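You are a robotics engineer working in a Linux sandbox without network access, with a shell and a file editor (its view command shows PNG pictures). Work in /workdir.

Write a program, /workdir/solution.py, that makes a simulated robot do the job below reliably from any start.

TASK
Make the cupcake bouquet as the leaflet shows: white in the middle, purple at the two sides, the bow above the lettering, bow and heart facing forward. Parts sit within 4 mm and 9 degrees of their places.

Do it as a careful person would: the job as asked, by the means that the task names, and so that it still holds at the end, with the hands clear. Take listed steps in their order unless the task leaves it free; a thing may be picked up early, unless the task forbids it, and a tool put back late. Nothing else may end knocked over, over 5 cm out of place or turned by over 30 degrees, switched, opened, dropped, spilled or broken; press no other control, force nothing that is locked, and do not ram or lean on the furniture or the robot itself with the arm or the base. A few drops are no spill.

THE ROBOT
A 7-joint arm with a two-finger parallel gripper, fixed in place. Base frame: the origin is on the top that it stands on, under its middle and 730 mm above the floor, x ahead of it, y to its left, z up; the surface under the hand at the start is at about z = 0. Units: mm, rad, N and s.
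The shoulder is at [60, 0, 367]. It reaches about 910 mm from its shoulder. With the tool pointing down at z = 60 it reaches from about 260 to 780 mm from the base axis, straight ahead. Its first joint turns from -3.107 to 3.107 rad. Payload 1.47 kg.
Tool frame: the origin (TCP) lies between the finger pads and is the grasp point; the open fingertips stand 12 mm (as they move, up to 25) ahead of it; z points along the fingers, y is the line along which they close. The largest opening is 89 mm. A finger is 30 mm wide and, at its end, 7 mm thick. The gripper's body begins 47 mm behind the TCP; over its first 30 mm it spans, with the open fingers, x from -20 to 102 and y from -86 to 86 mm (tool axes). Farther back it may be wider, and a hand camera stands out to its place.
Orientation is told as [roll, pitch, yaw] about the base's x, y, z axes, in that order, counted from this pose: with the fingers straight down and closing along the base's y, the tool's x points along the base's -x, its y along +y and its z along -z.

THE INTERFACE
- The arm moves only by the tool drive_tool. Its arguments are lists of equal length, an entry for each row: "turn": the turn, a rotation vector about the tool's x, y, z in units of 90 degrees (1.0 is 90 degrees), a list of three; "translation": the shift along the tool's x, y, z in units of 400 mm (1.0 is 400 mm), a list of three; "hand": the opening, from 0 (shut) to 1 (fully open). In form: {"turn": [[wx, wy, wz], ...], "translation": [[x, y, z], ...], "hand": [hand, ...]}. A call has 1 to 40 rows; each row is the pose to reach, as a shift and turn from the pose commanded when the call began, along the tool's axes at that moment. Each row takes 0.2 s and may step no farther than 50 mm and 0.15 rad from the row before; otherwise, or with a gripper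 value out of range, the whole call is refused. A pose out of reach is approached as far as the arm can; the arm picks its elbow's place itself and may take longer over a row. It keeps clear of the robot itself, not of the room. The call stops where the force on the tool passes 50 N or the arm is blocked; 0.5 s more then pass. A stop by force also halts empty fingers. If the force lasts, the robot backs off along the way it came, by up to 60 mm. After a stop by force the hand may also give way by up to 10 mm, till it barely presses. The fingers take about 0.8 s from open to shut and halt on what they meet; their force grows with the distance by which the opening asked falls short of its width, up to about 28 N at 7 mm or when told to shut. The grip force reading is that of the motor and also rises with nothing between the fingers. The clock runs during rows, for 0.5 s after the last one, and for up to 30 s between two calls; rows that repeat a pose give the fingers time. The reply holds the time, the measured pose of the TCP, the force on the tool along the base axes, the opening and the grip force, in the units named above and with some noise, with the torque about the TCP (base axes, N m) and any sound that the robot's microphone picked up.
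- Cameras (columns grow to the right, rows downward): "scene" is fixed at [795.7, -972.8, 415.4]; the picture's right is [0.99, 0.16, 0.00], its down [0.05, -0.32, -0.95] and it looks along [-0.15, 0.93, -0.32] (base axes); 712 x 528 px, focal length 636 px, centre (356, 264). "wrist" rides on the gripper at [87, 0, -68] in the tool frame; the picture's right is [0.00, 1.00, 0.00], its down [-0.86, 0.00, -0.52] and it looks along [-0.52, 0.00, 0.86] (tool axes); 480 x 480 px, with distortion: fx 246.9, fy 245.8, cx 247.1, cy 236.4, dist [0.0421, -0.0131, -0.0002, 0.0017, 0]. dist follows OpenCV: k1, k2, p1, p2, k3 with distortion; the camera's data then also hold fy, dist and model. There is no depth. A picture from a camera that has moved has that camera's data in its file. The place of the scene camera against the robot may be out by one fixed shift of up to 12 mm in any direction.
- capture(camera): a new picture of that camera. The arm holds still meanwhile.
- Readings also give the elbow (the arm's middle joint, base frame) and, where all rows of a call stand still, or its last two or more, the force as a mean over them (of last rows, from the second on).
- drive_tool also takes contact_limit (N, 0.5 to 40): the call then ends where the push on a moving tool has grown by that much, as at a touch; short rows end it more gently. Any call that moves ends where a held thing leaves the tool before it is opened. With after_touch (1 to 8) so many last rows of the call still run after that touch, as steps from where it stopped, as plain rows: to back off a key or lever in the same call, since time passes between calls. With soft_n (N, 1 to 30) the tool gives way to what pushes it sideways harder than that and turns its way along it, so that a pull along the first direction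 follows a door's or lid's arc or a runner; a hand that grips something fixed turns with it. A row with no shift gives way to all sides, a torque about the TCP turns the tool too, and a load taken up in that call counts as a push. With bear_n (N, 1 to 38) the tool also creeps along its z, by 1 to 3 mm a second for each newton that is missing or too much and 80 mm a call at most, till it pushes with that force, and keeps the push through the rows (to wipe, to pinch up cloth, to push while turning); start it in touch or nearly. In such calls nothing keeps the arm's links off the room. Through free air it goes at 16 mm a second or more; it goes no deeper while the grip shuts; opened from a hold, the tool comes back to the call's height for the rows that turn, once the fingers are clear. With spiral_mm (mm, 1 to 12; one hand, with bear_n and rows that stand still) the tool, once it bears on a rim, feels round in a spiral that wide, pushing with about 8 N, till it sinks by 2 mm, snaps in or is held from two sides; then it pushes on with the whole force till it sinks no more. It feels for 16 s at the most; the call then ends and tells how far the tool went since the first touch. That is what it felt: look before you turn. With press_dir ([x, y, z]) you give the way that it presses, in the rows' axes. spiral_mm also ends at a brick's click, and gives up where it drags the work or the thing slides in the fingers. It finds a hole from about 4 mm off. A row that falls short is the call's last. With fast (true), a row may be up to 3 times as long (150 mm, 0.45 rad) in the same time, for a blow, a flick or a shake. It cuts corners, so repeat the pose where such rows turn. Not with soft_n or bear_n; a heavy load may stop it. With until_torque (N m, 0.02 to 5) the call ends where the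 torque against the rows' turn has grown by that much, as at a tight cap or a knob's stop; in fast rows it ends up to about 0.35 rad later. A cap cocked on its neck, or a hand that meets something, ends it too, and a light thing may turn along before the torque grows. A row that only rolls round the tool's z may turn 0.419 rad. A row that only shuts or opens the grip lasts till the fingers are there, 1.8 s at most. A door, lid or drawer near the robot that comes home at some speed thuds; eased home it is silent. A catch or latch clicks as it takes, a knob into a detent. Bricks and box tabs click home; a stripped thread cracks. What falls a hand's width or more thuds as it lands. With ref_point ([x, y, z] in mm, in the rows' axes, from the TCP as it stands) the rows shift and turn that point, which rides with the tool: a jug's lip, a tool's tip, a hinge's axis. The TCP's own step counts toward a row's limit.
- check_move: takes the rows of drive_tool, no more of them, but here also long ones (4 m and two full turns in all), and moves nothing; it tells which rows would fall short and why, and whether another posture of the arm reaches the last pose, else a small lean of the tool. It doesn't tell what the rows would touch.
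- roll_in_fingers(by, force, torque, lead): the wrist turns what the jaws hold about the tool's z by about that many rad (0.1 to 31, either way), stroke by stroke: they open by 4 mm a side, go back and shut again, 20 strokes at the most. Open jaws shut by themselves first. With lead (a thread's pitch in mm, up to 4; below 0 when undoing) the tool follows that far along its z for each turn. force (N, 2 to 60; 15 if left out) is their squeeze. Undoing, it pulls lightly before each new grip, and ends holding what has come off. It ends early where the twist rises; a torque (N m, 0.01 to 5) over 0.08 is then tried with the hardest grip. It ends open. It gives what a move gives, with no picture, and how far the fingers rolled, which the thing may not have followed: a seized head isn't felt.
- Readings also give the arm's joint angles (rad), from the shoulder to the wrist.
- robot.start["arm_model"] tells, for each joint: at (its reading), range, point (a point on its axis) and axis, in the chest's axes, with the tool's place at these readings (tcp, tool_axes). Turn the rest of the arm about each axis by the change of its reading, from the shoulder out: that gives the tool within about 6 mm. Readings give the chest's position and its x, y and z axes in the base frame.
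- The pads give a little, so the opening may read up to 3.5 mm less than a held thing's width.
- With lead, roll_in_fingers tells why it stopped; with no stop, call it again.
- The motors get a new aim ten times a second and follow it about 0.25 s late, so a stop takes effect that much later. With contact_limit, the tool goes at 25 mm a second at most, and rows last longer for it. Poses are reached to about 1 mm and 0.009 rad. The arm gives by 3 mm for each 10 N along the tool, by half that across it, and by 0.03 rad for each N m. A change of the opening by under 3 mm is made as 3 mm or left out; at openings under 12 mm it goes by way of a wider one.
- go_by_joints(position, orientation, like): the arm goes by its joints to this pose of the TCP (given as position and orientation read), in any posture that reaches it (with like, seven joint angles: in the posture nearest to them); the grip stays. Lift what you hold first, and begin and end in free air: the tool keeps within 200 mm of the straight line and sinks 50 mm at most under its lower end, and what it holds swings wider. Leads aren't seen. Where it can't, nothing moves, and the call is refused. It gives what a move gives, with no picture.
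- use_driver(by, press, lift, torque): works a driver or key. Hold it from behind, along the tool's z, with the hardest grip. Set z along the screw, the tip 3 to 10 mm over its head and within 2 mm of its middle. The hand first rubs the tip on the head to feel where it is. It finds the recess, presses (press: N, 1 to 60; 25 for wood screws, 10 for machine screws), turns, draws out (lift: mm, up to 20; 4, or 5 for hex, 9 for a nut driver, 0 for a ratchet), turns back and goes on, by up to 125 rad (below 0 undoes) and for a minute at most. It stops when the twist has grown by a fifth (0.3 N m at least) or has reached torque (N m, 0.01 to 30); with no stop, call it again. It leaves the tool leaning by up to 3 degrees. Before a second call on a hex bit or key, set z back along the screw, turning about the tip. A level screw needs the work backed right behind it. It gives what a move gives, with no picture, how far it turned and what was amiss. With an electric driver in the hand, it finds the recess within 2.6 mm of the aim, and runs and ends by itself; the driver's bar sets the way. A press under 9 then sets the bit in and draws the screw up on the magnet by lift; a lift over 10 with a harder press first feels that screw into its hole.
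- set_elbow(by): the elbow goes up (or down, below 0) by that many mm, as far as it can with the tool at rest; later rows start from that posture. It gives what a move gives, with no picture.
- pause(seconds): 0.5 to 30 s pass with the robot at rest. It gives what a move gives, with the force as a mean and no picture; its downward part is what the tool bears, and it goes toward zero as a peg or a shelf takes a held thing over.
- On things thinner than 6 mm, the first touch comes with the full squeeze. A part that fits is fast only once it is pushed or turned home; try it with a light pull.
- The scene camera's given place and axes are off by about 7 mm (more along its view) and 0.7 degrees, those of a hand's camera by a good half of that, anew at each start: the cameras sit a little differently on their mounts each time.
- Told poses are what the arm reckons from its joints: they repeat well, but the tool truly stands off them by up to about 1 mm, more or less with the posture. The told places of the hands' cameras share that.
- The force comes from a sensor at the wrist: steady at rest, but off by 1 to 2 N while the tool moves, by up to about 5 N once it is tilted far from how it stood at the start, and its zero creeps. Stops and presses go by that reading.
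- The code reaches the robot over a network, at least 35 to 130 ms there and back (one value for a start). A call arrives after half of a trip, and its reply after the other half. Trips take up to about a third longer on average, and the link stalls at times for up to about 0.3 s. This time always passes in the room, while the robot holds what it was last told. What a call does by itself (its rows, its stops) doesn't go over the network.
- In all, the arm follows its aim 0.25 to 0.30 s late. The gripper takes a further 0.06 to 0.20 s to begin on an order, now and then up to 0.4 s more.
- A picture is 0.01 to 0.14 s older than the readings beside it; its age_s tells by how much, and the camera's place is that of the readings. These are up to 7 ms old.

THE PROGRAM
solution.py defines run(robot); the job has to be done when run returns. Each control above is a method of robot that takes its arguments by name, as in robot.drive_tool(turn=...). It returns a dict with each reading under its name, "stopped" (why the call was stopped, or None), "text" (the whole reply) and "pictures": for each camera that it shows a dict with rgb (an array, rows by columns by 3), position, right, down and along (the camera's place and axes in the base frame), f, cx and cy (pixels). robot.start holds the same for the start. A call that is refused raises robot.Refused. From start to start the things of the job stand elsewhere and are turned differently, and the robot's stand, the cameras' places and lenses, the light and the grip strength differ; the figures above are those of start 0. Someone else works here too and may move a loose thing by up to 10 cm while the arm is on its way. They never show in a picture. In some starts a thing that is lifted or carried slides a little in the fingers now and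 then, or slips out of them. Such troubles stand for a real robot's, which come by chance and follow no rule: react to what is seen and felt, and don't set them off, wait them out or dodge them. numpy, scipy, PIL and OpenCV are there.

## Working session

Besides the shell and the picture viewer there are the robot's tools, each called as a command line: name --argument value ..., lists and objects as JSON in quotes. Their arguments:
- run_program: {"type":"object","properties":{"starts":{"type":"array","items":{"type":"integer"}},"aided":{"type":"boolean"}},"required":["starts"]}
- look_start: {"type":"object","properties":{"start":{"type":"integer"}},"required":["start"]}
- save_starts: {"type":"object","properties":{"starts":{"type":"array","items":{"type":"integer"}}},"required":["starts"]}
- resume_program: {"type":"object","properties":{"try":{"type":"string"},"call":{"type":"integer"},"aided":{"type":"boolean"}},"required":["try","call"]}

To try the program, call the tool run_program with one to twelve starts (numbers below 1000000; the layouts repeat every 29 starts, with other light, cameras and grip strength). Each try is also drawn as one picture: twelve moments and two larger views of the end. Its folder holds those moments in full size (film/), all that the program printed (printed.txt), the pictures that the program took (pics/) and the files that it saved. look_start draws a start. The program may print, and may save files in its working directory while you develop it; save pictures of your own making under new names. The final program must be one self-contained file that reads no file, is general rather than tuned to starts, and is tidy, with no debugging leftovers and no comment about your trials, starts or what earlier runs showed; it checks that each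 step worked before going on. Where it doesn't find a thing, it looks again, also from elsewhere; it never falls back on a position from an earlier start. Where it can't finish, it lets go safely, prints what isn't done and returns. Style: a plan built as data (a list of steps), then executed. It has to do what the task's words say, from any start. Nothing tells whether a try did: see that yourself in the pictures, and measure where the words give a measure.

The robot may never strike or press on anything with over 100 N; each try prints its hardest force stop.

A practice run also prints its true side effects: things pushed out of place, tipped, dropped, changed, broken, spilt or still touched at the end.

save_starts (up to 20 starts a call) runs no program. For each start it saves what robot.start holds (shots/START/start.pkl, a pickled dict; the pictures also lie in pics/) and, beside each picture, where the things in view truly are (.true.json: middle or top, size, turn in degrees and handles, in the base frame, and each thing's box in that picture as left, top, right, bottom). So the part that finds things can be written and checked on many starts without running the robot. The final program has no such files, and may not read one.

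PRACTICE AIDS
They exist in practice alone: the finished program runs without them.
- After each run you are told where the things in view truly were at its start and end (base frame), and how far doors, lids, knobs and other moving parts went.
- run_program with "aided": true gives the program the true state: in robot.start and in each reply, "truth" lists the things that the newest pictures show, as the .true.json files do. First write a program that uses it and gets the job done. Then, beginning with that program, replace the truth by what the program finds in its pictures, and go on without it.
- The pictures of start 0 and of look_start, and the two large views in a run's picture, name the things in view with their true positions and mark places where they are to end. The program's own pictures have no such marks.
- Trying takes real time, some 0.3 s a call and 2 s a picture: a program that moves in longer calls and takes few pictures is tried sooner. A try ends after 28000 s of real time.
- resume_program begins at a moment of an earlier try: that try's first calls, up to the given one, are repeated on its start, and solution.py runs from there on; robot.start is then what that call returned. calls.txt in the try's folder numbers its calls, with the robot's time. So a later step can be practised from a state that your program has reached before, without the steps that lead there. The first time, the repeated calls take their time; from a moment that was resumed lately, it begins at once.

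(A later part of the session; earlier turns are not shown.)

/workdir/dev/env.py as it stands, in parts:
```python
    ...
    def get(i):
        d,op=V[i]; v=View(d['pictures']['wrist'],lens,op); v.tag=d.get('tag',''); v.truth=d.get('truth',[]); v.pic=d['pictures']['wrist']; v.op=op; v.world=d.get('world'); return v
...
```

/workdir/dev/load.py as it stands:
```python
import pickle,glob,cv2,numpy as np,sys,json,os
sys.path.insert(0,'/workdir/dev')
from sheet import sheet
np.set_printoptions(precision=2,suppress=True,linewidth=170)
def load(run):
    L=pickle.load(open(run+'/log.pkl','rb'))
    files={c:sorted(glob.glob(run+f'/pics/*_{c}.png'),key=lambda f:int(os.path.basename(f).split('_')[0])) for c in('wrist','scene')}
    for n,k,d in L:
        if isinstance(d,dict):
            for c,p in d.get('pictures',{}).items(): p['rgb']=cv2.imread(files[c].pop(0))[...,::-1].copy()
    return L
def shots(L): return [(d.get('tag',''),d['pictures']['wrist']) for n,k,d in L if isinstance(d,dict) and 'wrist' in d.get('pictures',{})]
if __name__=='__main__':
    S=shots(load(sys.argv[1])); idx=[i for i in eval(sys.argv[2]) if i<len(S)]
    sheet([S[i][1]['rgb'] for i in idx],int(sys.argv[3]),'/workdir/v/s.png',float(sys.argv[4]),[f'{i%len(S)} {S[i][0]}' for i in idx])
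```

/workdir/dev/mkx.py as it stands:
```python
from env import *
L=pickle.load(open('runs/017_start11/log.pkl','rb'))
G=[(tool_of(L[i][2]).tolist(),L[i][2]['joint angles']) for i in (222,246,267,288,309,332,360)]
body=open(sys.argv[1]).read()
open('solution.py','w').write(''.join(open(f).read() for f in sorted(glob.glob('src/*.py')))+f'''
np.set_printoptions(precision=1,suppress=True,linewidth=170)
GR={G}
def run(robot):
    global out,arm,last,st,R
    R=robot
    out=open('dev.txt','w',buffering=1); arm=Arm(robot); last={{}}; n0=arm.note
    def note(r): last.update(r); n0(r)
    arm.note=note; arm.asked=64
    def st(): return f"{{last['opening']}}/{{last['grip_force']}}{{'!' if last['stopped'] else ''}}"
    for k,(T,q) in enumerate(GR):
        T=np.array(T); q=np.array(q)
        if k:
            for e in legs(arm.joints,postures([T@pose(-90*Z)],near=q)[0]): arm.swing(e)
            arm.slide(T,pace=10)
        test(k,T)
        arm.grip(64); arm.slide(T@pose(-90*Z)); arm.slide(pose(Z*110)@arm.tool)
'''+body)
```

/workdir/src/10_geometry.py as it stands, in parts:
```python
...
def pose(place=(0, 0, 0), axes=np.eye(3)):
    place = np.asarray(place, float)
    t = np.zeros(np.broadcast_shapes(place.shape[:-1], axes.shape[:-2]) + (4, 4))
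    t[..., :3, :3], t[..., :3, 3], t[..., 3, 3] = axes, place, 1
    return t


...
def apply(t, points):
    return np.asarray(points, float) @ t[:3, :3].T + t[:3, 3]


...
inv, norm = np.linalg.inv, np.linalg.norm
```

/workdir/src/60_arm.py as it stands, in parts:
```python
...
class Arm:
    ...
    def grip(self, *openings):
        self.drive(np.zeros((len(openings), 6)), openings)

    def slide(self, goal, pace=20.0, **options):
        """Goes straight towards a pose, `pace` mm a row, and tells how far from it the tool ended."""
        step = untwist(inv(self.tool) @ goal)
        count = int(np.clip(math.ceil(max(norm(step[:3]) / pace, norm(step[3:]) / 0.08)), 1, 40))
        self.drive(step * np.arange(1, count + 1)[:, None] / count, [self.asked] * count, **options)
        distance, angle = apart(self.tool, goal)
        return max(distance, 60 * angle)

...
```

```bash
cd /workdir; cat src/40_vision.py src/50_search.py
```

```text
# ---------------------------------------------------------------- pictures

COLOURS = {  # hue and its spread in degrees, then the saturations from which it counts at all and in full
    'green': (138, 30, 0.12, 0.3), 'olive': (90, 22, 0.18, 0.3), 'leaf': (120, 45, 0.14, 0.26),
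    'pink': (335, 20, 0.12, 0.3), 'red': (357, 13, 0.4, 0.58), 'purple': (272, 27, 0.12, 0.28),
    'wood': (35, 15, 0.28, 0.45), 'golden': (44, 24, 0.25, 0.62)}


def likeness(rgb, colour):
    """How well white-balanced pixels match a named colour, from 0 to 1."""
    pixels = np.ascontiguousarray(rgb, np.float32).reshape(1, -1, 3)
    hue, saturation, value = cv2.cvtColor(pixels, cv2.COLOR_RGB2HSV)[0].T.reshape((3,) + rgb.shape[:-1])
    if colour == 'white':
        return np.clip((0.33 - saturation) / 0.12, 0, 1) * np.clip((value - 55) / 30, 0, 1)
    if colour == 'black':
        return np.clip((0.4 - saturation) / 0.12, 0, 1) * np.clip((130 - value) / 70, 0, 1)
    centre, spread, low, high = COLOURS[colour]
    off = np.abs((hue - centre + 180) % 360 - 180)
    return (np.clip((spread - off) / 10 + 0.5, 0, 1) * np.clip((saturation - low) / (high - low), 0, 1)
            * np.clip(saturation * value / 5 - 1, 0, 1))


def camera_pose(picture):
    axes = np.c_[picture['right'], picture['down'], picture['along']]
    return pose(picture['position'], Rotation.from_matrix(axes).as_matrix())


class Lens:
    """What holds for all pictures of the wrist camera: its mount, its colour cast and its errors."""

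    def __init__(self, picture, mount):
        self.mount = mount
        self.focal = np.array([picture['f'], picture['fy']])
        self.centre = np.array([picture['cx'], picture['cy']])
        self.distortion = picture['dist']
        self.error = np.r_[np.zeros(6), -0.003, -0.5, -0.5]  # shift, turn, focal length, centre
        self.doubt = np.diag([3, 3, 4, 0.007, 0.007, 0.007, 0.003, 0.7, 0.7])
        pixels = cv2.blur(picture['rgb'].astype(np.float32), (5, 5))[:280].reshape(-1, 3) + 1
        tints = (pixels / pixels.mean(1, keepdims=True))[(pixels.max(1) < 250) & (pixels.min(1) > 0.7 * pixels.max(1))]
        shared = [(np.abs(tints[::20] - tint).max(1) < 0.02).sum() for tint in tints[::500]]
        self.cast = np.median(tints[np.abs(tints - tints[::500][np.argmax(shared)]).max(1) < 0.04], 0)  # the grey table

    def project(self, camera, points, error=None):
        """Pixels of points, far off the picture for those that are out of sight."""
        error = self.error if error is None else error
        axes = camera[:3, :3] @ cv2.Rodrigues(error[3:6])[0]
        local = (points - apply(camera, error[:3])) @ axes
        depth = np.maximum(local[..., 2], np.hypot(local[..., 0], local[..., 1]) / 8 + 1e-6)
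        x, y = local[..., 0] / depth, local[..., 1] / depth
        k1, k2, p1, p2, k3 = self.distortion
        r = np.minimum(x * x + y * y, 2.2)
        gain = 1 + r * (k1 + r * (k2 + r * k3))
        bent = np.stack([x * gain + 2 * p1 * x * y + p2 * (r + 2 * x * x),
                         y * gain + 2 * p2 * x * y + p1 * (r + 2 * y * y)], -1)
        return bent * self.focal * (1 + error[6]) + self.centre + error[7:9]


def gripper_shapes(opening):
    """Convex pieces, in tool axes, of what the wrist camera sees of the gripper."""
    half, tip = opening / 2, fingertip(opening)
    end = block((-15, 15), (half, half + 8), [tip])
    root = block((-15, 15), (half, half + 12), [tip - 40])
    joint = block((-16, 16), (half, half + 24), (tip - 38, tip - 62))
    knuckle = block((-16, 16), (half + 20, half + 46), (tip - 72, tip - 95))
    side = [np.r_[end, root], np.r_[joint, knuckle], np.r_[joint, block((-16, 16), (8, 30), [-50])]]
    return side + [points * (1, -1, 1) for points in side] + [block((-24, 26), (-75, 75), (-46, -68))]


def paint(canvas, pixels, value):
    cv2.fillConvexPoly(canvas, cv2.convexHull(np.round(pixels * 16).astype(np.int32)), value, shift=4)


def sample(image, pixels, smooth=True):
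    grid = pixels.astype(np.float32).reshape(len(pixels), -1, 2)
    found = cv2.remap(image, grid, None, cv2.INTER_LINEAR if smooth else cv2.INTER_NEAREST)
    return found.reshape(pixels.shape[:-1] + image.shape[2:])


class View:
    """One picture of the wrist camera; given the opening, the gripper is masked out."""

    def __init__(self, picture, lens, opening=None):
        self.lens, self.camera = lens, camera_pose(picture)
        self.eye = self.camera[:3, 3]
        self.tool = self.camera @ inv(lens.mount)
        self.rgb = cv2.GaussianBlur(picture['rgb'].astype(np.float32), (0, 0), 0.6) / lens.cast
        free = np.ones(self.rgb.shape[:2], np.uint8)
        for points in gripper_shapes(opening) if opening is not None else ():
            paint(free, self.project(apply(self.tool, points)), 0)
        self.free = cv2.erode(free, np.ones((3, 3)), borderValue=0)

    def project(self, points, error=None):
        return self.lens.project(self.camera, points, error)

    def shows(self, point):
        return bool(sample(self.free, self.project(point[None]), smooth=False)[0])

    def without(self, things):
        """The same view with these things masked out."""
        view = copy.copy(self)
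        view.free = self.free.copy()
        for thing in things:
            if unit(thing.middle - self.eye) @ self.camera[:3, 2] > 0.3:
                for part in thing.kind.parts:
                    paint(view.free, self.project(apply(thing.pose, part.points)), 0)
        view.free = cv2.erode(view.free, np.ones((5, 5)))
        return view

    def layers(self, thing, others):
        """Which part each pixel shows: 0 if unknown, 1 for the background, 2 + i for part i of the thing."""
        sight = thing.middle - self.eye
        stack = []
        for other in [thing] + others:
            line = other.middle - self.eye
            if angle_between(sight, line) > 1.3 * (thing.kind.radius / norm(sight) + other.kind.radius / norm(line)):
                continue
            rank = 0
            for i, part in enumerate(other.kind.parts):
                centre = apply(other.pose, part.centre)
                if part.facing is None:
                    rank = centre[2] - 0.3 * norm(centre - self.eye) + part.layer
                elif unit(self.eye - centre) @ other.pose[:3, :3] @ part.facing < 0.1 + 2.5 / part.radius:
                    continue
                stack.append((rank, 2 + i if other is thing else 0, apply(other.pose, part.points)))
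        canvas, begun = np.ones_like(self.free), False
        for _, label, points in sorted(stack, key=lambda entry: entry[0]):
            begun = begun or label > 0
            if begun:
                paint(canvas, self.project(points), label)
        return canvas * self.free


# ---------------------------------------------------------------- fitting shapes to pictures

Edges = namedtuple('Edges', 'view points normals pixels found')


def outline(view, thing, part):
    """Points along a part's outline, in the thing's frame, with their outward directions in the picture."""
    pixels = view.project(apply(thing.pose, part.points))
    ring = cv2.convexHull(pixels.astype(np.float32), returnPoints=False)[:, 0]
    after = np.roll(ring, -1)
    sides = pixels[after] - pixels[ring]
    ends = np.r_[0, np.cumsum(norm(sides, axis=1) + 1e-9)]
    count = int(np.clip(ends[-1] / 3, 14, 70))
    side, share = np.divmod(np.interp((np.arange(count) + 0.5) / count * ends[-1], ends, np.arange(len(ends))), 1)
    side, share = side.astype(int), share[:, None]
    points = part.points[ring[side]] * (1 - share) + part.points[after[side]] * share
    return points, unit(sides[side, ::-1] * (1, -1))


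def edge_strength(profiles, colour):
    """How much each place on colour profiles, running outward in half pixels, looks like a part's edge."""
    slope = profiles[:, 5:-3] - profiles[:, 3:-5]
    if colour == 'hollow':
        return np.maximum(slope[..., 1], 0) * likeness(profiles[:, 6:-2], 'green') * 2
    match, contrast = likeness(profiles, colour), norm(slope, axis=2)
    if colour in COLOURS:
        tint = np.cos(COLOURS[colour][0] * DEG - around(3))
        contrast = np.maximum(0.3 * contrast - slope @ tint, 0.2 * contrast)
    return contrast * np.maximum(match[:, :-8] - match[:, 8:] * (0.85 if colour == 'white' else 1), 0)


def find_edges(view, thing, others, reach):
    """Seeks the visible outline of a thing up to `reach` mm from where its pose puts it."""
    canvas = view.layers(thing, others)
    colours = np.array(['unknown', 'background'] + [str(part.colour) for part in thing.kind.parts])
    span = max(2.0, reach * view.lens.focal[0] / norm(thing.middle - view.eye))
    steps = np.arange(-round(2 * span) - 4, round(2 * span) + 5) / 2
    rows = [(np.zeros((0, 3)), np.zeros((0, 2)), np.zeros((0, 2)), np.zeros(0, bool))]
    for i, part in enumerate(thing.kind.parts):
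        if not part.traced:
            continue
        points, normals = outline(view, thing, part)
        pixels = view.project(apply(thing.pose, points))
        inside, outside = (sample(canvas, pixels + normals * s, smooth=False) for s in (-1.0, 2.5))
        own = (inside == 2 + i) | ((inside == 3 + i) & (colours[inside] == 'hollow'))
        seen = own & (outside > 0) & (colours[outside] != part.colour) & (colours[outside] != 'hollow')
        if part.colour == 'hollow':
            seen &= outside > 1  # a rim thinner than this is not resolved
        if not seen.any():
            continue
        points, normals, pixels = points[seen], normals[seen], pixels[seen]
        strength = edge_strength(sample(view.rgb, pixels[:, None] + normals[:, None] * steps[:, None]), part.colour)
        before, peak, after = strength[:, :-2], strength[:, 1:-1], strength[:, 2:]
        worth = np.sqrt(peak) * (peak >= before) * (peak >= after) * (peak > 1.5) / (1 + (steps[5:-5] / span) ** 2)
        best = np.arange(len(points)), worth.argmax(1)
        offset = steps[5:-5][best[1]] + (after - before)[best] / np.maximum(4 * (2 * peak - before - after)[best], 1e-3)
        found = worth[best] > 0
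        rows.append((points, normals, pixels + normals * (offset * found)[:, None], found))
    return Edges(view, *(np.concatenate(column) for column in zip(*rows)))


def misses(edges, at, error=None):
    """How many pixels the edges that were found lie off the outline of a thing at the given pose."""
    return np.concatenate([((e.view.project(apply(at, e.points), error) - e.pixels) * e.normals).sum(1)[e.found]
                           for e in edges] + [np.zeros(0)])


def fit(thing, views, others, spread, reach, frame=None, calibrate=False):
    """The thing, moved so that its outlines lie on the edges in the views.

    `spread` tells how far it may be off, as a shift and a turn in its own axes or those of `frame`.
    With `calibrate`, the errors of the lens are estimated along with it.
    """
    if not views:
        return thing
    lens = views[0].lens
    pivot = pose(thing.kind.middle, np.eye(3) if frame is None else (inv(thing.pose) @ frame)[:3, :3])
    state, error = np.zeros(15 if calibrate else 6), lens.error
    certainty = np.eye(len(state))

    def placed(x):
        return thing.pose @ pivot @ twist(x[:6] * spread) @ inv(pivot)

    def residuals(x):
        return misses(edges, placed(x), error + lens.doubt @ x[6:] if calibrate else None)

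    for _ in range(14):
        edges = [find_edges(view, Thing(thing.kind, placed(state)), others, reach) for view in views]
        miss = residuals(state)
        if len(miss) < 8:
            break
        slopes = np.stack([(residuals(state + 0.01 * step) - miss) * 100 for step in np.eye(len(state))], 1)
        change, left = np.zeros(len(state)), miss
        for _ in range(5):
            noise = max(0.4, 0.15 * reach, 1.5 * np.median(np.abs(left)))
            weighted = slopes.T / (4 * (noise ** 2 + left ** 2))
            certainty = weighted @ slopes + np.eye(len(state))
            change = -np.linalg.solve(certainty, weighted @ miss + state)
            left = miss + slopes @ change
        state = state + change
        if calibrate:
            lens.error = error + lens.doubt @ state[6:]
        moved = np.abs(left - miss).mean()
        if moved < 0.05 and reach < 2:
            break
        reach *= 0.85 if moved > 1 else 0.5
    if calibrate:
        lens.doubt = lens.doubt @ np.linalg.cholesky(inv(certainty)[6:, 6:])
    return Thing(thing.kind, placed(state))


def coverage(thing, views, others):
    """From 0 to 1, how well a thing's visible surface shows each of its colours, and that surface in mm2."""
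    matched, area = Counter(), Counter()
    for view in views:
        pixel = (norm(thing.middle - view.eye) / view.lens.focal[0]) ** 2
        canvas = view.layers(thing, others)
        inner = np.flatnonzero(cv2.erode(canvas, np.ones((3, 3))) > 1)
        labels, pixels = canvas.ravel()[inner], view.rgb.reshape(-1, 3)[inner]
        for label in np.unique(labels):
            colour = thing.kind.parts[label - 2].colour
            if colour:
                colour = colour.replace('hollow', 'green')
                match = likeness(pixels[labels == label], colour)
                matched[colour] += match.sum() * pixel
                area[colour] += len(match) * pixel
    if not area:
        return 0, 0
    shares = [(matched[colour] + 1) / (area[colour] + 5) for colour in area]
    return np.exp(np.average(np.log(shares), weights=np.sqrt(list(area.values())))), sum(area.values())


def support(thing, views, others):
    """The share of a thing's visible outline that lies on edges in the views."""
    hits = sought = 0
    for view in views:
        edges = find_edges(view, thing, others, 2)
        tolerance = 0.8 * max(1, view.lens.focal[0] / norm(thing.middle - view.eye))
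        hits += np.exp(-0.5 * (misses([edges], thing.pose) / tolerance) ** 2).sum()
        sought += len(edges.found)
    return hits / (sought + 3)


def evidence(thing, views, others):
    """From 0 to 1, how well the views bear out that the thing is there."""
    return support(thing, views, others) * coverage(thing, views, others)[0]


def lens_from_fingers(pictures, mount):
    """A lens corrected so that the fully open fingers show where they really are."""
    trials = []
    for picture in pictures:
        lens = Lens(pictures[0], mount)
        view = View(picture, lens)
        fingers = fit(Thing(FINGERS, view.tool), [view], [], (0.2, 0.2, 0.3, 0.003, 0.003, 0.003), 12, calibrate=True)
        trials.append((support(fingers, [view], []), lens))
    return max(trials, key=lambda trial: trial[0])[1]


# ---------------------------------------------------------------- finding things on the table

CELL = 5.0
GRID = np.stack(np.meshgrid(np.arange(-500, 1060, CELL), np.arange(-1060, 860, CELL)), -1)

DRAWINGS = [(-132, 187, 1), (5, 192, 0.7), (138, 190, 0.6), (-134, 48, 0.35), (3, 57, 1), (138, 72, 1)]  # x, y, darkness
Pattern = namedtuple('Pattern', 'colour size places')
PATTERNS = {  # the patches of colour by which each kind shows up from above
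    POT: [Pattern('leaf', 150, [(0, 0, 85)])],
    LEAFLET: [Pattern('leaf', 70, [apply(SHEET, (x, y, 0)) for x, y, darkness in DRAWINGS if darkness > 0.65])],
    RACK: [Pattern('wood', 110, [(x, y, 8) for x in (-135, -45, 45, 135) for y in (-35, 35)])],
    HEART: [Pattern('red', 35, [(0, 0, z)]) for z in (128, 10)],
    BOW: [Pattern('pink', 35, [(0, 0, z)]) for z in (88, 10)],
    PINK: [Pattern('pink', 50, [(0, 0, 36)])],
    PURPLE: [Pattern('purple', 50, [(0, 0, 36)])],
    WHITE: [Pattern('golden', 60, [(0, 0, 12)]), Pattern('white', 50, [(0, 0, 42)])],
    CUP: [Pattern('green', 50, [(0, 0, 28)])]}

RESTS = {  # the ways a part may stand or lie, the usual ones first: tilt in degrees, height of its middle
    CUP: [(0, 33), (45, 27), (90, 27), (135, 25), (180, 9)],
    HEART: [(0, 128), (90, 8)],
    BOW: [(0, 87), (90, 8)],
    **{kind: [(0, 30), (104, 24), (150, 21)] for kind in CUPCAKES}}

LOOSE = np.array([8, 8, 8, 0.25, 0.25, 0.25])
FLAT = np.array([15, 15, 0.5, 0.002, 0.002, 0.2])
SURE, LIKELY = 0.6, 0.35  # scores of evidence


def consensus(views, colour, height):
    """For each cell of the grid, the share of the views that show the colour at this height."""
    coarse = cv2.resize(GRID, None, fx=0.25, fy=0.25, interpolation=cv2.INTER_AREA)
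    points = np.dstack([coarse, np.full(coarse.shape[:2], height)])
    total, count = np.zeros((2,) + GRID.shape[:2], np.float32)
    for view in views:
        pixels = cv2.resize(view.project(points), GRID.shape[1::-1])
        seen = sample(view.free, pixels, smooth=False) > 0
        if seen.any():
            total[seen] += likeness(sample(view.rgb, pixels)[seen], colour)
            count += seen
    return total / np.maximum(count, 2)


def candidates(kind, views, known, count):
    """Poses on the table where the views hint at a thing of this kind, the strongest first."""
    for colour, size, places in PATTERNS[kind]:
        rest = [view.without([t for t in known if t.kind is not RACK or colour == 'golden']) for view in views]
        disc = cv2.getStructuringElement(cv2.MORPH_ELLIPSE, (2 * round(size / CELL) + 1,) * 2)
        patches = {}
        for z in {round(place[2], -1) for place in places}:
            smooth = cv2.GaussianBlur(consensus(rest, colour, z), (0, 0), size / CELL / 4)
            patches[z] = cv2.morphologyEx(smooth, cv2.MORPH_TOPHAT, disc)
        best, yaws = np.zeros((2,) + GRID.shape[:2], np.float32)
        for yaw in around(72 if len(places) > 1 else 1):
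            shifts = -np.round(np.array(places) @ about(2, yaw).T / CELL).astype(int)
            score = np.mean([np.roll(patches[round(p[2], -1)], s[:2], (1, 0)) for p, s in zip(places, shifts)], 0)
            yaws[score > best] = yaw
            best = np.maximum(best, score)
        peaks = (best == cv2.dilate(best, np.ones((7, 7)))) & (best > 0.02) & (norm(GRID - SHOULDER[:2], axis=2) < 1000)
        for i in np.argsort(-best[peaks])[:count]:
            yield pose(np.r_[GRID[peaks][i], 0], about(2, yaws[peaks][i]))


def best_fit(starts, views, others, spread, reach, frame=None):
    fits = [fit(start, views, others, spread, reach, frame) for start in starts]
    return max(((thing, evidence(thing, views, others)) for thing in fits), key=lambda pair: pair[1])


def lowest(thing):
    return min(apply(thing.pose, part.points)[:, 2].min() for part in thing.kind.parts)


def resting(kind, middle, yaw, tilt):
    return Thing(kind, pose(middle, about(2, yaw) @ about(0, tilt * DEG)) @ pose(-kind.middle))


def settle(kind, place, views, others):
    """The way a part stands or lies near a place that suits the views best, with its score."""
    best = None, 0
    for tilt, height in RESTS[kind]:
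        middle = np.r_[place[:2], height]
        seeing = sorted((view for view in views if view.shows(middle)), key=lambda view: norm(view.eye - middle))[:4]
        if kind in PICKS:
            starts = [resting(kind, middle, yaw, tilt) for yaw in around(16)[:16 if tilt else 8]]
        elif tilt % 180:
            starts = [resting(kind, middle, yaw, tilt) for yaw in around(8)]
        else:
            starts = [resting(kind, middle + shift, 0, tilt) for shift in [0, *lathe((10, 0), sides=6)]]
        colours = np.array([coverage(start, seeing, others)[0] for start in starts])
        for i in np.argsort(-colours)[:4]:
            if colours[i] > 0.25 and best[1] < SURE + (0.15 if tilt else 0):
                thing = fit(starts[i], seeing, others, LOOSE, 10)
                odd = np.interp(angle_between(thing.axis, Z) / DEG, (10, 30, 80, 130), (0, 0.03, 0.03, 0.15))
                score = evidence(thing, seeing, others) - odd
                if -6 < lowest(thing) < 30 and score > best[1]:
                    best = thing, score
        if best[1] > SURE:
            break
    return best


def orient_pot(pot, views, others):
    """Fits a pot of unknown yaw. Its round sockets repeat every 60 degrees, so all six turns are compared."""
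    pot, _ = best_fit([Thing(pot.kind, pot.pose @ turn(2, yaw)) for yaw in around(24)[:4]], views, others, FLAT, 12)
    turned = [Thing(pot.kind, pot.pose @ turn(2, yaw)) for yaw in around(6)]
    return best_fit([max(turned, key=lambda thing: evidence(thing, views, others))], views, others, FLAT, 4)


def leaflet_misfit(at, views):
    """How the darkness over the sheet differs from that of its drawings: from 0 for a match to 1 for none."""
    x, y = np.meshgrid(np.arange(-200, 201, 8.0), np.arange(8, 260, 8.0))
    drawn = sum(darkness * (np.hypot((x - cx) / 45, (y - cy) / 40) < 1) for cx, cy, darkness in DRAWINGS)
    points = apply(at @ SHEET, np.dstack([x, y, 0 * x]))
    agreement, weight = 0, 0.3
    for view in views:
        pixels = view.project(points)
        seen = sample(view.free, pixels, smooth=False) > 0
        if seen.mean() > 0.3 and unit(view.eye - points.mean((0, 1))) @ (at @ SHEET)[:3, 2] > 0.2:
            share = seen.mean() - 0.3
            agreement += share * np.corrcoef(drawn[seen], -sample(view.rgb, pixels).min(2)[seen] + 1e-3 * x[seen])[0, 1]
            weight += share
    return 1 - agreement / weight


def find_leaflet(views, known):
    def placed(at, x):
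        return at @ pose((x[0], x[1], 0), about(2, x[2] / 200))

    best = None, 0.65
    for at in candidates(LEAFLET, views, known, 6):
        result = minimize(lambda x: leaflet_misfit(placed(at, x), views), np.zeros(3), method='Nelder-Mead',
                          options=dict(initial_simplex=np.r_[np.eye(3) * 25, np.zeros((1, 3))] - 6, xatol=1, fatol=0.01))
        if result.fun < best[1]:
            best = Thing(LEAFLET, placed(at, result.x)), result.fun
    return best[0]


def find_fixture(kind, views, known, shape=None):
    """The pot or the rack, or None."""
    best = None, LIKELY
    for at in candidates(kind, views, known, 3):
        start = Thing(shape or kind, at)
        seeing = [view for view in views if view.shows(start.middle)]
        if seeing:
            found = orient_pot(start, seeing, known) if kind is POT else best_fit([start], seeing, known, FLAT, 40)
            best = max(best, found, key=lambda pair: pair[1])
        if best[1] > SURE:
            break
    return best[0]


def find_parts(kind, count, views, known):
    """Up to `count` loose parts of a kind."""
    sure, likely = [], []
    for at in candidates(kind, views, known, count + 5) if count else ():
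        if len(sure) < count and all(norm((at[:3, 3] - thing.middle)[:2]) > 25 for thing in sure):
            thing, score = settle(kind, at[:3, 3], views, known + sure)
            if score > LIKELY and all(norm(thing.middle - other.middle) > 25 for other in sure):
                sure.append(thing) if score > SURE else likely.append((score, thing))
    for _, thing in sorted(likely, key=lambda pair: -pair[0]):
        if len(sure) < count and all(norm(thing.middle - other.middle) > 25 for other in sure):
            sure.append(thing)
    return sure
```

```bash
cd /workdir; cat dev/env.py dev/wrap.py dev/show.sh dev/d1.py dev/g1.py; ls runs
```

```text
import sys,glob,time,os; sys.path.insert(0,'/workdir/dev')
os.environ['OMP_NUM_THREADS']=os.environ['OPENBLAS_NUM_THREADS']='1'
from load import *
for _f in sorted(glob.glob('/workdir/src/*.py')): exec(compile(open(_f).read(),_f,'exec'))
cv2.setNumThreads(1)
def tool_of(d): return pose(d['position'],Rotation.from_euler('xyz',d['orientation']).as_matrix()@DOWN_AXES)
def views_of(run,cal=True):
    L=load(run); d=L[0][2]; mount=inv(tool_of(d))@camera_pose(d['pictures']['wrist']); op=89; V=[]
    if cal is False: lens=lens_from_fingers([p for t,p in shots(L)[:6]],mount)
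    else:
        lens=Lens(d['pictures']['wrist'],mount); lens.error=pickle.load(open('/workdir/v/cal.pkl','rb'))[run][0] if cal is True else cal
    for n,k,d in L:
        if not isinstance(d,dict): continue
        op=d.get('opening',op)
        if 'wrist' in d.get('pictures',{}):
            v=View(d['pictures']['wrist'],lens,op); v.tag=d.get('tag',''); v.truth=d.get('truth',[]); v.pic=d['pictures']['wrist']; v.op=op; V.append(v)
    return lens,V
def draw(v,things,c=None,half=100,k=3,others=[],reach=2,edges=True,gain=1.3):
    u=v.project(np.asarray(c if c is not None else things[0].middle,float)) if half<240 else np.array([240,240.])
    M=np.array([[k,0,-(u[0]-half)*k],[0,k,-(u[1]-half)*k]],float)
    im=cv2.warpAffine(v.pic['rgb']/v.lens.cast*gain+(v.free==0)[...,None]*np.array([0,0,50]),M,(int(2*half*k),)*2,flags=cv2.INTER_CUBIC); im=np.clip(im,0,255).astype(np.uint8)
    def dots(P,col,s):
        for x,y in P@M[:,:2].T+M[:,2]:
            if 0<=x<im.shape[1]-1 and 0<=y<im.shape[0]-1: im[int(y):int(y)+s,int(x):int(x)+s]=col
    for t in things:
        e=find_edges(v,t,[o for o in list(things)+list(others) if o is not t],reach)
        if edges: dots(e.pixels[e.found],(255,255,0),2)
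        dots(v.project(apply(t.pose,e.points)),(255,0,0) if t.kind.name not in('heart','bow','pink cupcake') else (0,0,255),2)
    return im
def true_things(V,name): 
    out={}
    for v in V:
        for t in v.truth:
            if name in t['name']: out[tuple(np.round(np.array(t['centre'][:2])/1).tolist())]=t
    res=[]
    for t in out.values():
        if all(norm(np.subtract(t['centre'],r['centre']))>8 for r in res): res.append(t)
    return res
RUNS=sorted(glob.glob('/workdir/runs/00[78]*'))
_LOG=open(os.devnull,'w')
KINDS={k.name:k for k in (POT,RACK,LEAFLET,CUP,HEART,BOW)+CUPCAKES}
def table_of(w):
    T=Table()
    for n,p in w['things']:
        th=Thing(KINDS[n],p.copy())
        if n in('pot','rack','leaflet'): setattr(T,n,th)
        else: T.loose.append(th)
    T.done=[PLAN[i] for i in w['done']]; return T
def job_views(run):
    L=load(run); d=L[0][2]; mount=inv(tool_of(d))@camera_pose(d['pictures']['wrist']); op=89; V={}
    lens=Lens(d['pictures']['wrist'],mount)
    for i,(n,k,d) in enumerate(L):
        if not isinstance(d,dict): continue
        op=d.get('opening',op)
        if 'wrist' in d.get('pictures',{}):
            w=d.get('world')
            if w and w['error'] is not None: lens.error=w['error']
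            V[i]=(d,op)
    def get(i):
        d,op=V[i]; v=View(d['pictures']['wrist'],lens,op); v.tag=d.get('tag',''); v.truth=d.get('truth',[]); v.pic=d['pictures']['wrist']; v.op=op; v.world=d.get('world'); return v
    get.all={i:d.get('tag','') for i,(d,op) in V.items()}; get.L=L; get.lens=lens
    return get


# ======== dev wrapper
import pickle as _pk, time as _time, sys as _sys, traceback as _tb
_LOG=open('dev.txt','w',buffering=1)
np.set_printoptions(precision=2,suppress=True,linewidth=170)
class Rec:
    def __init__(s,r):
        s._r=r; s.Refused=r.Refused; s.start=r.start; s.log=[('start',{},s._strip(r.start))]; s.pics=1
    def _strip(s,d):
        return {k:({c:{a:b for a,b in p.items() if a!='rgb'} for c,p in v.items()} if k=='pictures' else v) for k,v in d.items()}
    def __getattr__(s,n):
        def f(**k):
            tag='/'.join(x.name for x in _tb.extract_stack()[:-1] if x.filename==_tb.extract_stack()[-1].filename and x.name not in('run','_run','g','picture','look','drive','<module>'))
            try: d=getattr(s._r,n)(**k)
            except s.Refused as e:
                s.log.append((n,k,str(e))); print(len(s.log)-1,'REFUSED',tag,str(e)[:200],np.round(k.get('position',0)),np.round(k.get('like',0),2),file=_LOG); raise
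            e=s._strip(d); e['tag']=tag
            J=_JOB[0] if _JOB else None
            if n=='capture' and J:
                s.pics+=1; T=J.table
                e['world']=dict(error=J.lens.error.copy() if J.lens else None,cast=J.lens.cast if J.lens else None,things=[(t.kind.name,t.pose.copy()) for t in [T.pot,T.rack,T.leaflet]+T.loose if t],done=[PLAN.index(x) for x in T.done],held=(J.held.kind.name,J.held.pose.copy()) if J.held else None)
            s.log.append((n,k,e))
            if d.get('stopped') or d.get('sound'): print(len(s.log)-1,'STOP',tag,d.get('stopped'),d.get('sound'),d.get('force'),file=_LOG)
            return d
        return f
_JOB=[]; _REC=[]
def _fmt(x):
    if isinstance(x,Thing): return f'<{x.kind.name} {x.middle.round(1)} t{angle_between(x.axis,Z)/DEG:.1f}>'
    if isinstance(x,Step): return f'{x.kind.name}@{x.socket}'
    if isinstance(x,Kind): return x.name
    if isinstance(x,(float,np.floating)): return f'{x:.2f}'
    if isinstance(x,(list,tuple)): return '['+' '.join(_fmt(y) for y in x[:8])+']'
    if isinstance(x,np.ndarray): return str(x) if x.size<8 else 'T'+str(x[:3,3].round(1)) if x.shape==(4,4) else 'A'
    if isinstance(x,View): return 'V'
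    return str(x)[:60]
def _trace(cls,name):
    f=getattr(cls,name,None)
    if f is None: return
    def g(s,*a,**k):
        t0=_time.process_time()
        try: r=f(s,*a,**k)
        except Exception as e:
            print(f'c{len(_REC[0].log)-1} p{_REC[0].pics-1}',name,_fmt(a),'RAISED',repr(e),file=_LOG); raise
        print(f'c{len(_REC[0].log)-1} p{_REC[0].pics-1}',name,_fmt(a),'->',_fmt(r),f'({_time.process_time()-t0:.1f}s)',file=_LOG)
        if name=='update': print('    ',_fmt([s.pot,s.rack,s.leaflet]),' '.join(_fmt(t) for t in s.loose),'MISSING' if s.missing(*a[1:]) else '',[k.name for k in s.missing(*a[1:])],file=_LOG)
        return r
    setattr(cls,name,g)
for _n in 'begin attempt approach sight take measure_held insert check_seat put_down find_missing inspect_pot locate_seat review'.split(): _trace(Job,_n)
_trace(Table,'update')
_i0=Job.__init__
def _i(s,r): _i0(s,r); _JOB.append(s)
Job.__init__=_i
_run=run
def run(robot):
    r=Rec(robot); _REC.append(r); t0=_time.time()
    try: _run(r)
    except Exception: _tb.print_exc(file=_LOG); raise
    finally:
        _pk.dump(r.log,open('log.pkl','wb')); print('real',round(_time.time()-t0),'cpu',round(_time.process_time()),'calls',len(r.log),'pics',r.pics,file=_LOG)
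#!/bin/sh
# anomalies of runs
for d in runs/$1*; do echo "== $d $(tail -1 $d/dev.txt)"; grep -E "RAISED|STOP|REFUSED|MISSING|Error|NOTE|find_missing.*\] \[|put_down" $d/dev.txt | grep -v "attempt.*RAISED" | sed -e 's/the force on the tool changed by as much as was asked; the commanded pose now lies on the row.s line, as far along as the tool got/TOUCH/' -e 's/execute.attempt.//' -e 's/^ *\[<pot.*MISSING/   MISSING/' | cut -c1-${2:-200} | head -${3:-25}; cat $d/printed.txt | head -5; done
from env import *
run=sys.argv[1]; L=pickle.load(open(run+'/log.pkl','rb')); name=sys.argv[3] if len(sys.argv)>3 else 'cup'
for i in eval(sys.argv[2]):
    n,k,d=L[i]
    if not isinstance(d,dict): print(i,n,d); continue
    if 'position' in d: T=tool_of(d)
    near=[t for t in d.get('truth',[]) if name in t['name'] and norm(np.subtract(t['centre'],T[:3,3]))<(110 if name in('heart','bow') else 60)]
    s=''
    for t in near: s+=f" true {np.array(t['centre'])} in tool {apply(inv(T),t['centre'])}"
    if 'world' in d and d['world']['held']:
        h=d['world']['held']; s+=f" est {apply(h[1],Z*{'stem cup':18.5,'heart':68,'bow':46.5}.get(h[0],24))}"
    print(i,n[:5],d.get('tag','')[-22:],np.array(d.get('position',[])),d.get('force',''),d.get('opening',''),'STOP' if d.get('stopped') else '',s)
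from env import *
# per cupcake grip: opening, grip force, true position in tool over the carry
for run in sorted(glob.glob('runs/'+sys.argv[1]+'*')):
    L=pickle.load(open(run+'/log.pkl','rb')); print(run); on=False; line=''
    for i,(n,k,d) in enumerate(L):
        if not isinstance(d,dict) or 'position' not in d: continue
        tag=d.get('tag',''); T=tool_of(d)
        near=[t for t in d.get('truth',[]) if sys.argv[2] in t['name'] and norm(np.subtract(t['centre'],T[:3,3]))<(75 if 'pick' in t['name'] else 45)]
        if tag.endswith('close_on/grip') and not on and near: on=True; line=f"{i} lean{angle_between(T[:3,2],-Z)/DEG:.0f} t{near[0]['tilt']}:"; last=None
        if on:
            p=apply(inv(T),min(near,key=lambda t:norm(np.subtract(t['centre'],T[:3,3])))['centre']) if near else None
            if last is None or p is None or norm(p-last)>1.6 or d.get('stopped') or tag.endswith('release/grip'):
                line+=f" |{tag.split('/')[-2][:4]}{'!' if d.get('stopped') else ''} {d['opening']} {d['grip_force']}N "+(f"{p[0]:.0f},{p[2]:.0f}" if near else '-'); last=p if near else last
            if tag.endswith('release/grip') or 'recover' in tag or 'approach' in tag: on=False; print(line[:250])
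003_start0
004_start12
005_start0
006_start0
007_start11
007_start28
008_start0
008_start10
008_start13
008_start16
008_start18
008_start2
008_start20
008_start25
008_start4
008_start8
009_start1
009_start3
010_start11
010_start20
011_start11
011_start20
012_start20
013_start20
014_start20
015_start20
016_start20
017_start11
017_start20
018_start11
019_start11
020_start11
```

```bash
cd /workdir; cat runs/018_start11/dev.txt; echo; cat runs/019_start11/dev.txt; echo; cat runs/020_start11/dev.txt; ls runs/020_start11 runs/020_start11/*/ | head -40; python3 dev/g1.py 017 cake
```

```text
 (52,): 51.5/0.1 (321.2s) (49,): 48.8/0.5 (1.4s) (46,): 45.5/2.1 (1.9s) (43,): 45.5/5.2! (1.6s) ... 43.6/2.2 43.6/1.7 43.6/2.6 43.6/2.4 43.6/2.5 43.6/2.3 ... 43.6/2.5 43.6/2.6 43.6/2.1 43.6/1.9
 (52,): 52.1/0.2 (3.7s) (42,): 43.6/2.3 (1.0s) ... 43.6/2.5 43.2/2.8 43.2/2.2 43.2/2.3 43.2/2.5 43.2/2.3 ... 43.2/2.4 43.2/2.1 43.2/2.5 43.2/2.2
 (52, 48.5, 45.2, 42): 42.2/3.0 (4.5s) ... 42.2/3.2 42.2/2.8 42.2/3.0 42.2/3.3 42.2/3.0 42.2/3.1 ... 42.2/3.0 42.2/3.3 42.2/3.8 42.2/3.3
 (42,): 43.2/3.0 (4.3s) ... 43.2/2.3 43.2/3.0 43.2/3.2 43.2/2.5 43.2/2.8 43.2/2.5 ... 43.2/2.3 43.2/2.1 43.2/2.3 43.2/2.2
 (52,): 51.5/0.1 (3.7s) (44,): 44.9/2.0 (1.1s) ... 44.9/2.0 44.9/1.9 44.9/1.3 44.9/1.4 44.9/1.4 44.9/1.4 ... 44.9/1.8 44.9/1.7 44.9/1.5 44.9/1.5
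 (52,): 52.5/0.1 (3.7s) (40,): 41.9/5.4! (2.0s) ... 40.9/2.3 40.9/2.4 40.9/2.1 40.9/2.2 40.9/2.1 40.9/2.6 ... 40.9/2.1 40.9/2.4 40.9/2.5 40.9/2.8


0 43.6/1.2! ... 51.5/0.8 42.2/1.4 42.2/1.6 42.2/1.1 42.2/1.6 42.2/1.8 42.2/2.2
0 42.2/1.0! ... 42.2/1.2 42.2/1.5 42.2/1.6 42.2/1.9 42.2/1.0 42.2/1.4 42.2/1.4
1 43.2/6.2! ... 43.2/1.2 43.2/1.7 43.2/1.1 43.2/1.7 43.2/1.8 43.2/1.6 43.2/1.9
1 43.2/6.7! ... 42.9/4.4 41.9/1.9 41.9/1.6 41.9/1.9 41.9/2.6 41.9/1.9 41.9/1.9
2 40.3/19.3 ... 42.9/1.6 42.9/1.1 42.9/1.4 42.9/1.2 42.9/1.7 42.9/1.6 42.9/1.4
2 40.9/16.1 ... 38.3/14.5 42.9/1.7 42.9/1.1 42.9/1.8 42.9/1.2 42.9/0.9 42.9/1.2
3 41.9/15.7 ... 43.2/1.2 43.2/2.1 43.2/1.5 43.2/1.7 43.2/1.7 43.2/1.6 43.2/1.9
3 42.2/2.9 ... 41.9/2.5 41.9/2.4 41.9/1.7 41.9/2.5 41.9/2.9 41.9/2.7 41.9/3.0
4 44.9/2.0! ... 52.1/0.1 42.9/1.6 42.9/1.6 42.9/1.6 42.9/1.6 42.9/1.6 42.9/1.7
4 43.2/5.5! ... 42.9/1.2 42.9/1.5 42.9/0.9 42.9/1.2 42.9/1.5 42.9/1.4 42.9/1.2
5 43.6/1.4! ... 38.3/0.1 37.6/14.5 39.3/18.7 42.9/2.3 42.9/1.8 42.9/2.0 42.9/1.6
5 42.9/0.9! ... 42.9/1.2 42.9/1.1 42.9/1.2 42.9/1.7 42.9/1.6 42.9/0.7 42.9/1.5
6 43.9/5.4! ... 42.9/3.1 42.9/2.0 42.9/2.8 42.9/3.3 42.9/2.7 42.9/2.3 42.9/3.2
6 39.3/15.8 ... 42.9/6.4 41.9/7.3 43.6/4.2 42.9/1.4 42.9/2.2 42.9/2.5 42.9/2.7
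runs/020_start11:
calls.txt
dev.txt
film
film.png
printed.txt
solution.py

runs/020_start11/film/:
00_319s.png
01_336s.png
02_354s.png
03_374s.png
04_395s.png
05_417s.png
06_439s.png
07_465s.png
08_490s.png
09_516s.png
10_543s.png
11_564s.png
runs/017_start11
222 lean14 t9: |clos! 43.6 1.5N -1,19 |clos! 42.9 2.6N -1,18 |rele 57.1 0.0N 0,21
246 lean15 t0: |clos 42.2 3.1N 1,21 |rele 56.8 0.0N -3,23
267 lean0 t0: |clos 40.9 18.9N 3,21 |with! 42.9 1.9N 2,25 |rele 57.1 0.0N 4,26
288 lean15 t0: |clos! 45.9 6.5N 2,20 |clos! 46.9 8.7N 2,20 |with! 41.9 0.2N - |<gen 41.9 0.0N -
309 lean15 t0: |clos! 42.9 1.6N 3,18 |rele 56.8 0.1N 2,20
332 lean15 t0: |clos! 43.6 0.4N 2,20 |clos! 51.5 0.1N 2,20 |with 42.2 2.0N 2,21 |inse 42.2 1.4N 0,17 |rele 57.1 0.1N -
360 lean30 t0: |clos 41.6 16.9N 4,17 |with! 45.9 10.3N 10,28
runs/017_start20
176 lean0 t0: |clos 42.4 2.7N 1,21 |rele 56.8 0.1N -1,22
228 lean0 t0: |clos! 43.6 6.0N 3,18 |rele 56.4 0.0N 0,19
248 lean15 t0: |clos 42.4 11.1N 2,19 |with! 42.8 4.9N 5,29 |with! 42.0 0.1N - |with 42.0 0.0N - |<gen 42.0 0.0N -
266 lean15 t0: |clos! 46.0 7.6N 3,17 |inse 43.2 2.1N 2,18 |rele 56.4 0.1N -4,19
288 lean0 t0: |clos! 44.8 7.1N 0,20 |clos! 44.8 4.8N 0,20 |rele 56.4 0.1N -1,24
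314 lean16 t11: |clos 42.4 10.3N 1,20 |with! 43.6 0.2N - |with 43.6 0.0N - |<gen 43.2 0.0N -
331 lean10 t7: |clos 42.4 3.7N 1,19
385 lean15 t0: |clos! 45.2 9.4N 2,20 |with! 41.6 0.1N - |<gen 41.6 0.0N -
432 lean15 t0: |clos! 44.0 3.7N 2,17 |rele 56.8 0.2N -1,21
452 lean15 t0: |clos 42.8 3.9N 3,19cat: runs/019_start11/dev.txt: No such file or directory
```

```bash
cd /workdir; cat > dev/x4.py <<'EOF'
def where():
    near=[t for t in last.get('truth',[]) if 'cake' in t['name'] and norm(np.subtract(t['centre'],arm.tool[:3,3]))<45]
    if not near: return '-'
    p=apply(inv(arm.tool),near[0]['centre']); return f"[{p[0]:.1f},{p[1]:.1f},{p[2]:.1f} {near[0]['size']}]"
def test(k,T):
    line=f'{k} '
    for rows in SEQ:
        arm.grip(*rows); line+=f" {st()}"
    line+=' ...'
    for j in range(5): arm.note(R.pause(seconds=0.5)); line+=' '+st()
    T=arm.tool; arm.grip(arm.asked); line+=' '+where()
    arm.slide(pose(Z*60)@T,pace=12); line+=' up '+st()+where()
    arm.slide(T,pace=12); arm.grip(60); R.pause(seconds=1); arm.grip(60); line+=' '+where()
    print(line,file=out)
SEQ=[(52,),(42,)]
EOF
python3 dev/mkx.py dev/x4.py
```

```text
(no output)
```

resume_program --try "017_start11" --call 221 --aided true

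```text
start 11: the program ran to its end; ended at 493 s after 124 calls; force stops 0; side effects: none; picture: runs/021_start11/film.png
truly, at the start (base frame, mm): bouquet pot middle [442.0, -74.0, 59.0], turned -135.0 degrees; green stem cup middle [726.0, 307.0, 15.0], turned 149.0 degrees; green stem cup middle [475.0, 322.0, 19.0], turned 139.0 degrees; green stem cup middle [721.0, 113.0, 29.0], turned -133.0 degrees; green stem cup middle [396.0, 229.0, 19.0], turned -72.0 degrees; green stem cup middle [265.0, 89.0, 19.0], turned -51.0 degrees; green stem cup middle [638.0, -21.0, 20.0], turned 138.0 degrees; green stem cup middle [645.0, 111.0, 24.0], turned 20.0 degrees; white rose cupcake middle [175.0, -172.0, 28.0], turned 148.0 degrees; purple rose cupcake middle [230.0, -316.0, 26.0], turned -115.0 degrees; pink rose cupcake middle [211.0, -112.0, 28.0], turned -118.0 degrees; pink rose cupcake middle [101.0, -291.0, 28.0], turned -71.0 degrees; purple rose cupcake middle [292.0, -127.0, 28.0], turned -23.0 degrees; pink rose cupcake middle [138.0, -232.0, 28.0], turned 23.0 degrees; pink rose cupcake middle [417.0, -243.0, 24.0], turned -7.0 degrees; pink bow pick middle [769.0, 164.0, 55.0], turned -133.0 degrees
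truly, at the end (base frame, mm): bouquet pot middle [443.0, -75.0, 59.0], turned -135.0 degrees; green stem cup middle [381.0, -60.0, 99.0], turned 162.0 degrees; green stem cup middle [398.0, -124.0, 99.0], turned 83.0 degrees; green stem cup middle [462.0, -140.0, 99.0], turned -148.0 degrees; green stem cup middle [509.0, -93.0, 99.0], turned -96.0 degrees; green stem cup middle [491.0, -30.0, 99.0], turned -96.0 degrees; green stem cup middle [428.0, -13.0, 99.0], turned -24.0 degrees; green stem cup middle [445.0, -77.0, 117.0], turned 87.0 degrees; white rose cupcake middle [175.0, -172.0, 28.0], turned 148.0 degrees; purple rose cupcake middle [230.0, -317.0, 26.0], turned -115.0 degrees; pink rose cupcake middle [212.0, -112.0, 28.0], turned -118.0 degrees; pink rose cupcake middle [113.0, -292.0, 28.0], turned -75.0 degrees; purple rose cupcake middle [291.0, -127.0, 28.0], turned -24.0 degrees; pink rose cupcake middle [138.0, -232.0, 28.0], turned 23.0 degrees; pink bow pick middle [768.0, 163.0, 55.0], turned -132.0 degrees; red heart pick middle [818.0, 218.0, 76.0], turned -132.0 degrees
```

```bash
cd /workdir; cat runs/021*/dev.txt
```

```text
0  51.5/0.1 43.6/2.9 ... 43.6/2.9 43.6/3.1 43.6/2.6 43.6/3.1 43.6/3.3 [-0.8,0.4,19.8 [50.0, 50.0, 48.0]] up 43.2/2.9[-0.8,0.1,19.0 [50.0, 50.0, 48.0]] [-0.4,0.5,19.7 [50.0, 50.0, 48.0]]
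1  51.5/0.0 43.6/3.6 ... 43.2/2.8 43.2/3.2 43.2/3.4 43.2/3.2 43.2/3.1 [1.5,0.3,20.8 [50.0, 50.0, 48.0]] up 43.2/2.3[0.8,-0.1,21.6 [50.0, 50.0, 48.0]] [1.0,0.5,20.6 [50.0, 50.0, 48.0]]
2  51.5/0.0 43.2/2.8 ... 43.2/2.8 43.2/2.6 43.2/3.4 43.2/3.0 43.2/2.8 - up 43.2/2.6- -
3  52.5/0.1 41.6/19.2 ... 43.2/2.1 43.2/2.0 43.2/1.7 43.2/1.5 43.2/2.3 [2.3,0.4,19.3 [50.0, 50.0, 48.0]] up 43.2/1.6[2.5,0.4,19.5 [50.0, 50.0, 48.0]] [2.0,-0.2,19.2 [50.0, 50.0, 48.0]]
4  51.5/0.0 42.9/2.1 ... 42.9/1.3 42.9/1.0 42.9/1.8 42.9/1.6 42.9/1.4 [3.3,0.3,18.3 [50.0, 50.0, 48.0]] up 42.2/0.9[3.3,0.6,18.9 [50.0, 50.0, 48.0]] [2.9,0.1,18.2 [50.0, 50.0, 48.0]]
5  52.1/0.0 42.2/3.3 ... 42.2/2.9 42.2/3.0 42.2/3.2 42.2/2.9 42.2/2.7 [2.0,0.5,20.9 [50.0, 50.0, 48.0]] up 42.2/2.1[2.3,-0.3,21.0 [50.0, 50.0, 48.0]] [2.4,-0.1,21.3 [50.0, 50.0, 48.0]]
6  52.1/0.0 43.6/2.8 ... 43.6/3.0 43.6/3.0 43.6/3.1 43.6/2.7 43.6/2.9 [3.0,0.5,18.5 [50.0, 50.0, 48.0]] up 43.6/2.5[3.0,0.3,18.4 [50.0, 50.0, 48.0]] [3.1,-0.1,18.5 [50.0, 50.0, 48.0]]
```

```bash
cd /workdir; cat > dev/x5.py <<'EOF'
def test(k,T):
    for SEQ in SEQS:
        line=f'{k} {SEQ}'
        for rows in SEQ:
            t0=last.get('time_s',0); arm.grip(rows); line+=f" {st()}"+(f"({last['time_s']-t0:.1f})" if rows<50 else '')
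        line+=' ...'
        for j in range(3): arm.note(R.pause(seconds=0.6)); line+=' '+st()
        print(line,file=out)
        arm.grip(60); R.pause(seconds=1); arm.grip(60)
SEQS=[(52,46),(52,45),(52,44),(43,),(50,43)]
EOF
python3 dev/mkx.py dev/x5.py
```

```text
(no output)
```

resume_program --try "017_start11" --call 221

```text
start 11: the program ran to its end; ended at 719 s after 306 calls; force stops 0; side effects: none; picture: runs/022_start11/film.png
truly, at the start (base frame, mm): bouquet pot middle [442.0, -74.0, 59.0], turned -135.0 degrees; green stem cup middle [726.0, 307.0, 15.0], turned 149.0 degrees; green stem cup middle [475.0, 322.0, 19.0], turned 139.0 degrees; green stem cup middle [721.0, 113.0, 29.0], turned -133.0 degrees; green stem cup middle [396.0, 229.0, 19.0], turned -72.0 degrees; green stem cup middle [265.0, 89.0, 19.0], turned -51.0 degrees; green stem cup middle [638.0, -21.0, 20.0], turned 138.0 degrees; green stem cup middle [645.0, 111.0, 24.0], turned 20.0 degrees; white rose cupcake middle [175.0, -172.0, 28.0], turned 148.0 degrees; purple rose cupcake middle [230.0, -316.0, 26.0], turned -115.0 degrees; pink rose cupcake middle [211.0, -112.0, 28.0], turned -118.0 degrees; pink rose cupcake middle [101.0, -291.0, 28.0], turned -71.0 degrees; purple rose cupcake middle [292.0, -127.0, 28.0], turned -23.0 degrees; pink rose cupcake middle [138.0, -232.0, 28.0], turned 23.0 degrees; pink rose cupcake middle [417.0, -243.0, 24.0], turned -7.0 degrees; pink bow pick middle [769.0, 164.0, 55.0], turned -133.0 degrees
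truly, at the end (base frame, mm): bouquet pot middle [443.0, -75.0, 59.0], turned -135.0 degrees; green stem cup middle [381.0, -60.0, 99.0], turned 162.0 degrees; green stem cup middle [398.0, -124.0, 99.0], turned 83.0 degrees; green stem cup middle [462.0, -140.0, 99.0], turned -148.0 degrees; green stem cup middle [509.0, -93.0, 99.0], turned -96.0 degrees; green stem cup middle [491.0, -30.0, 99.0], turned -96.0 degrees; green stem cup middle [428.0, -13.0, 99.0], turned -24.0 degrees; green stem cup middle [445.0, -77.0, 117.0], turned 87.0 degrees; white rose cupcake middle [175.0, -172.0, 28.0], turned 148.0 degrees; purple rose cupcake middle [230.0, -316.0, 26.0], turned -116.0 degrees; pink rose cupcake middle [211.0, -110.0, 28.0], turned -118.0 degrees; pink rose cupcake middle [114.0, -291.0, 28.0], turned -73.0 degrees; purple rose cupcake middle [291.0, -126.0, 28.0], turned -25.0 degrees; pink rose cupcake middle [138.0, -231.0, 28.0], turned 23.0 degrees; pink bow pick middle [768.0, 163.0, 55.0], turned -132.0 degrees; red heart pick middle [818.0, 218.0, 76.0], turned -132.0 degrees
```

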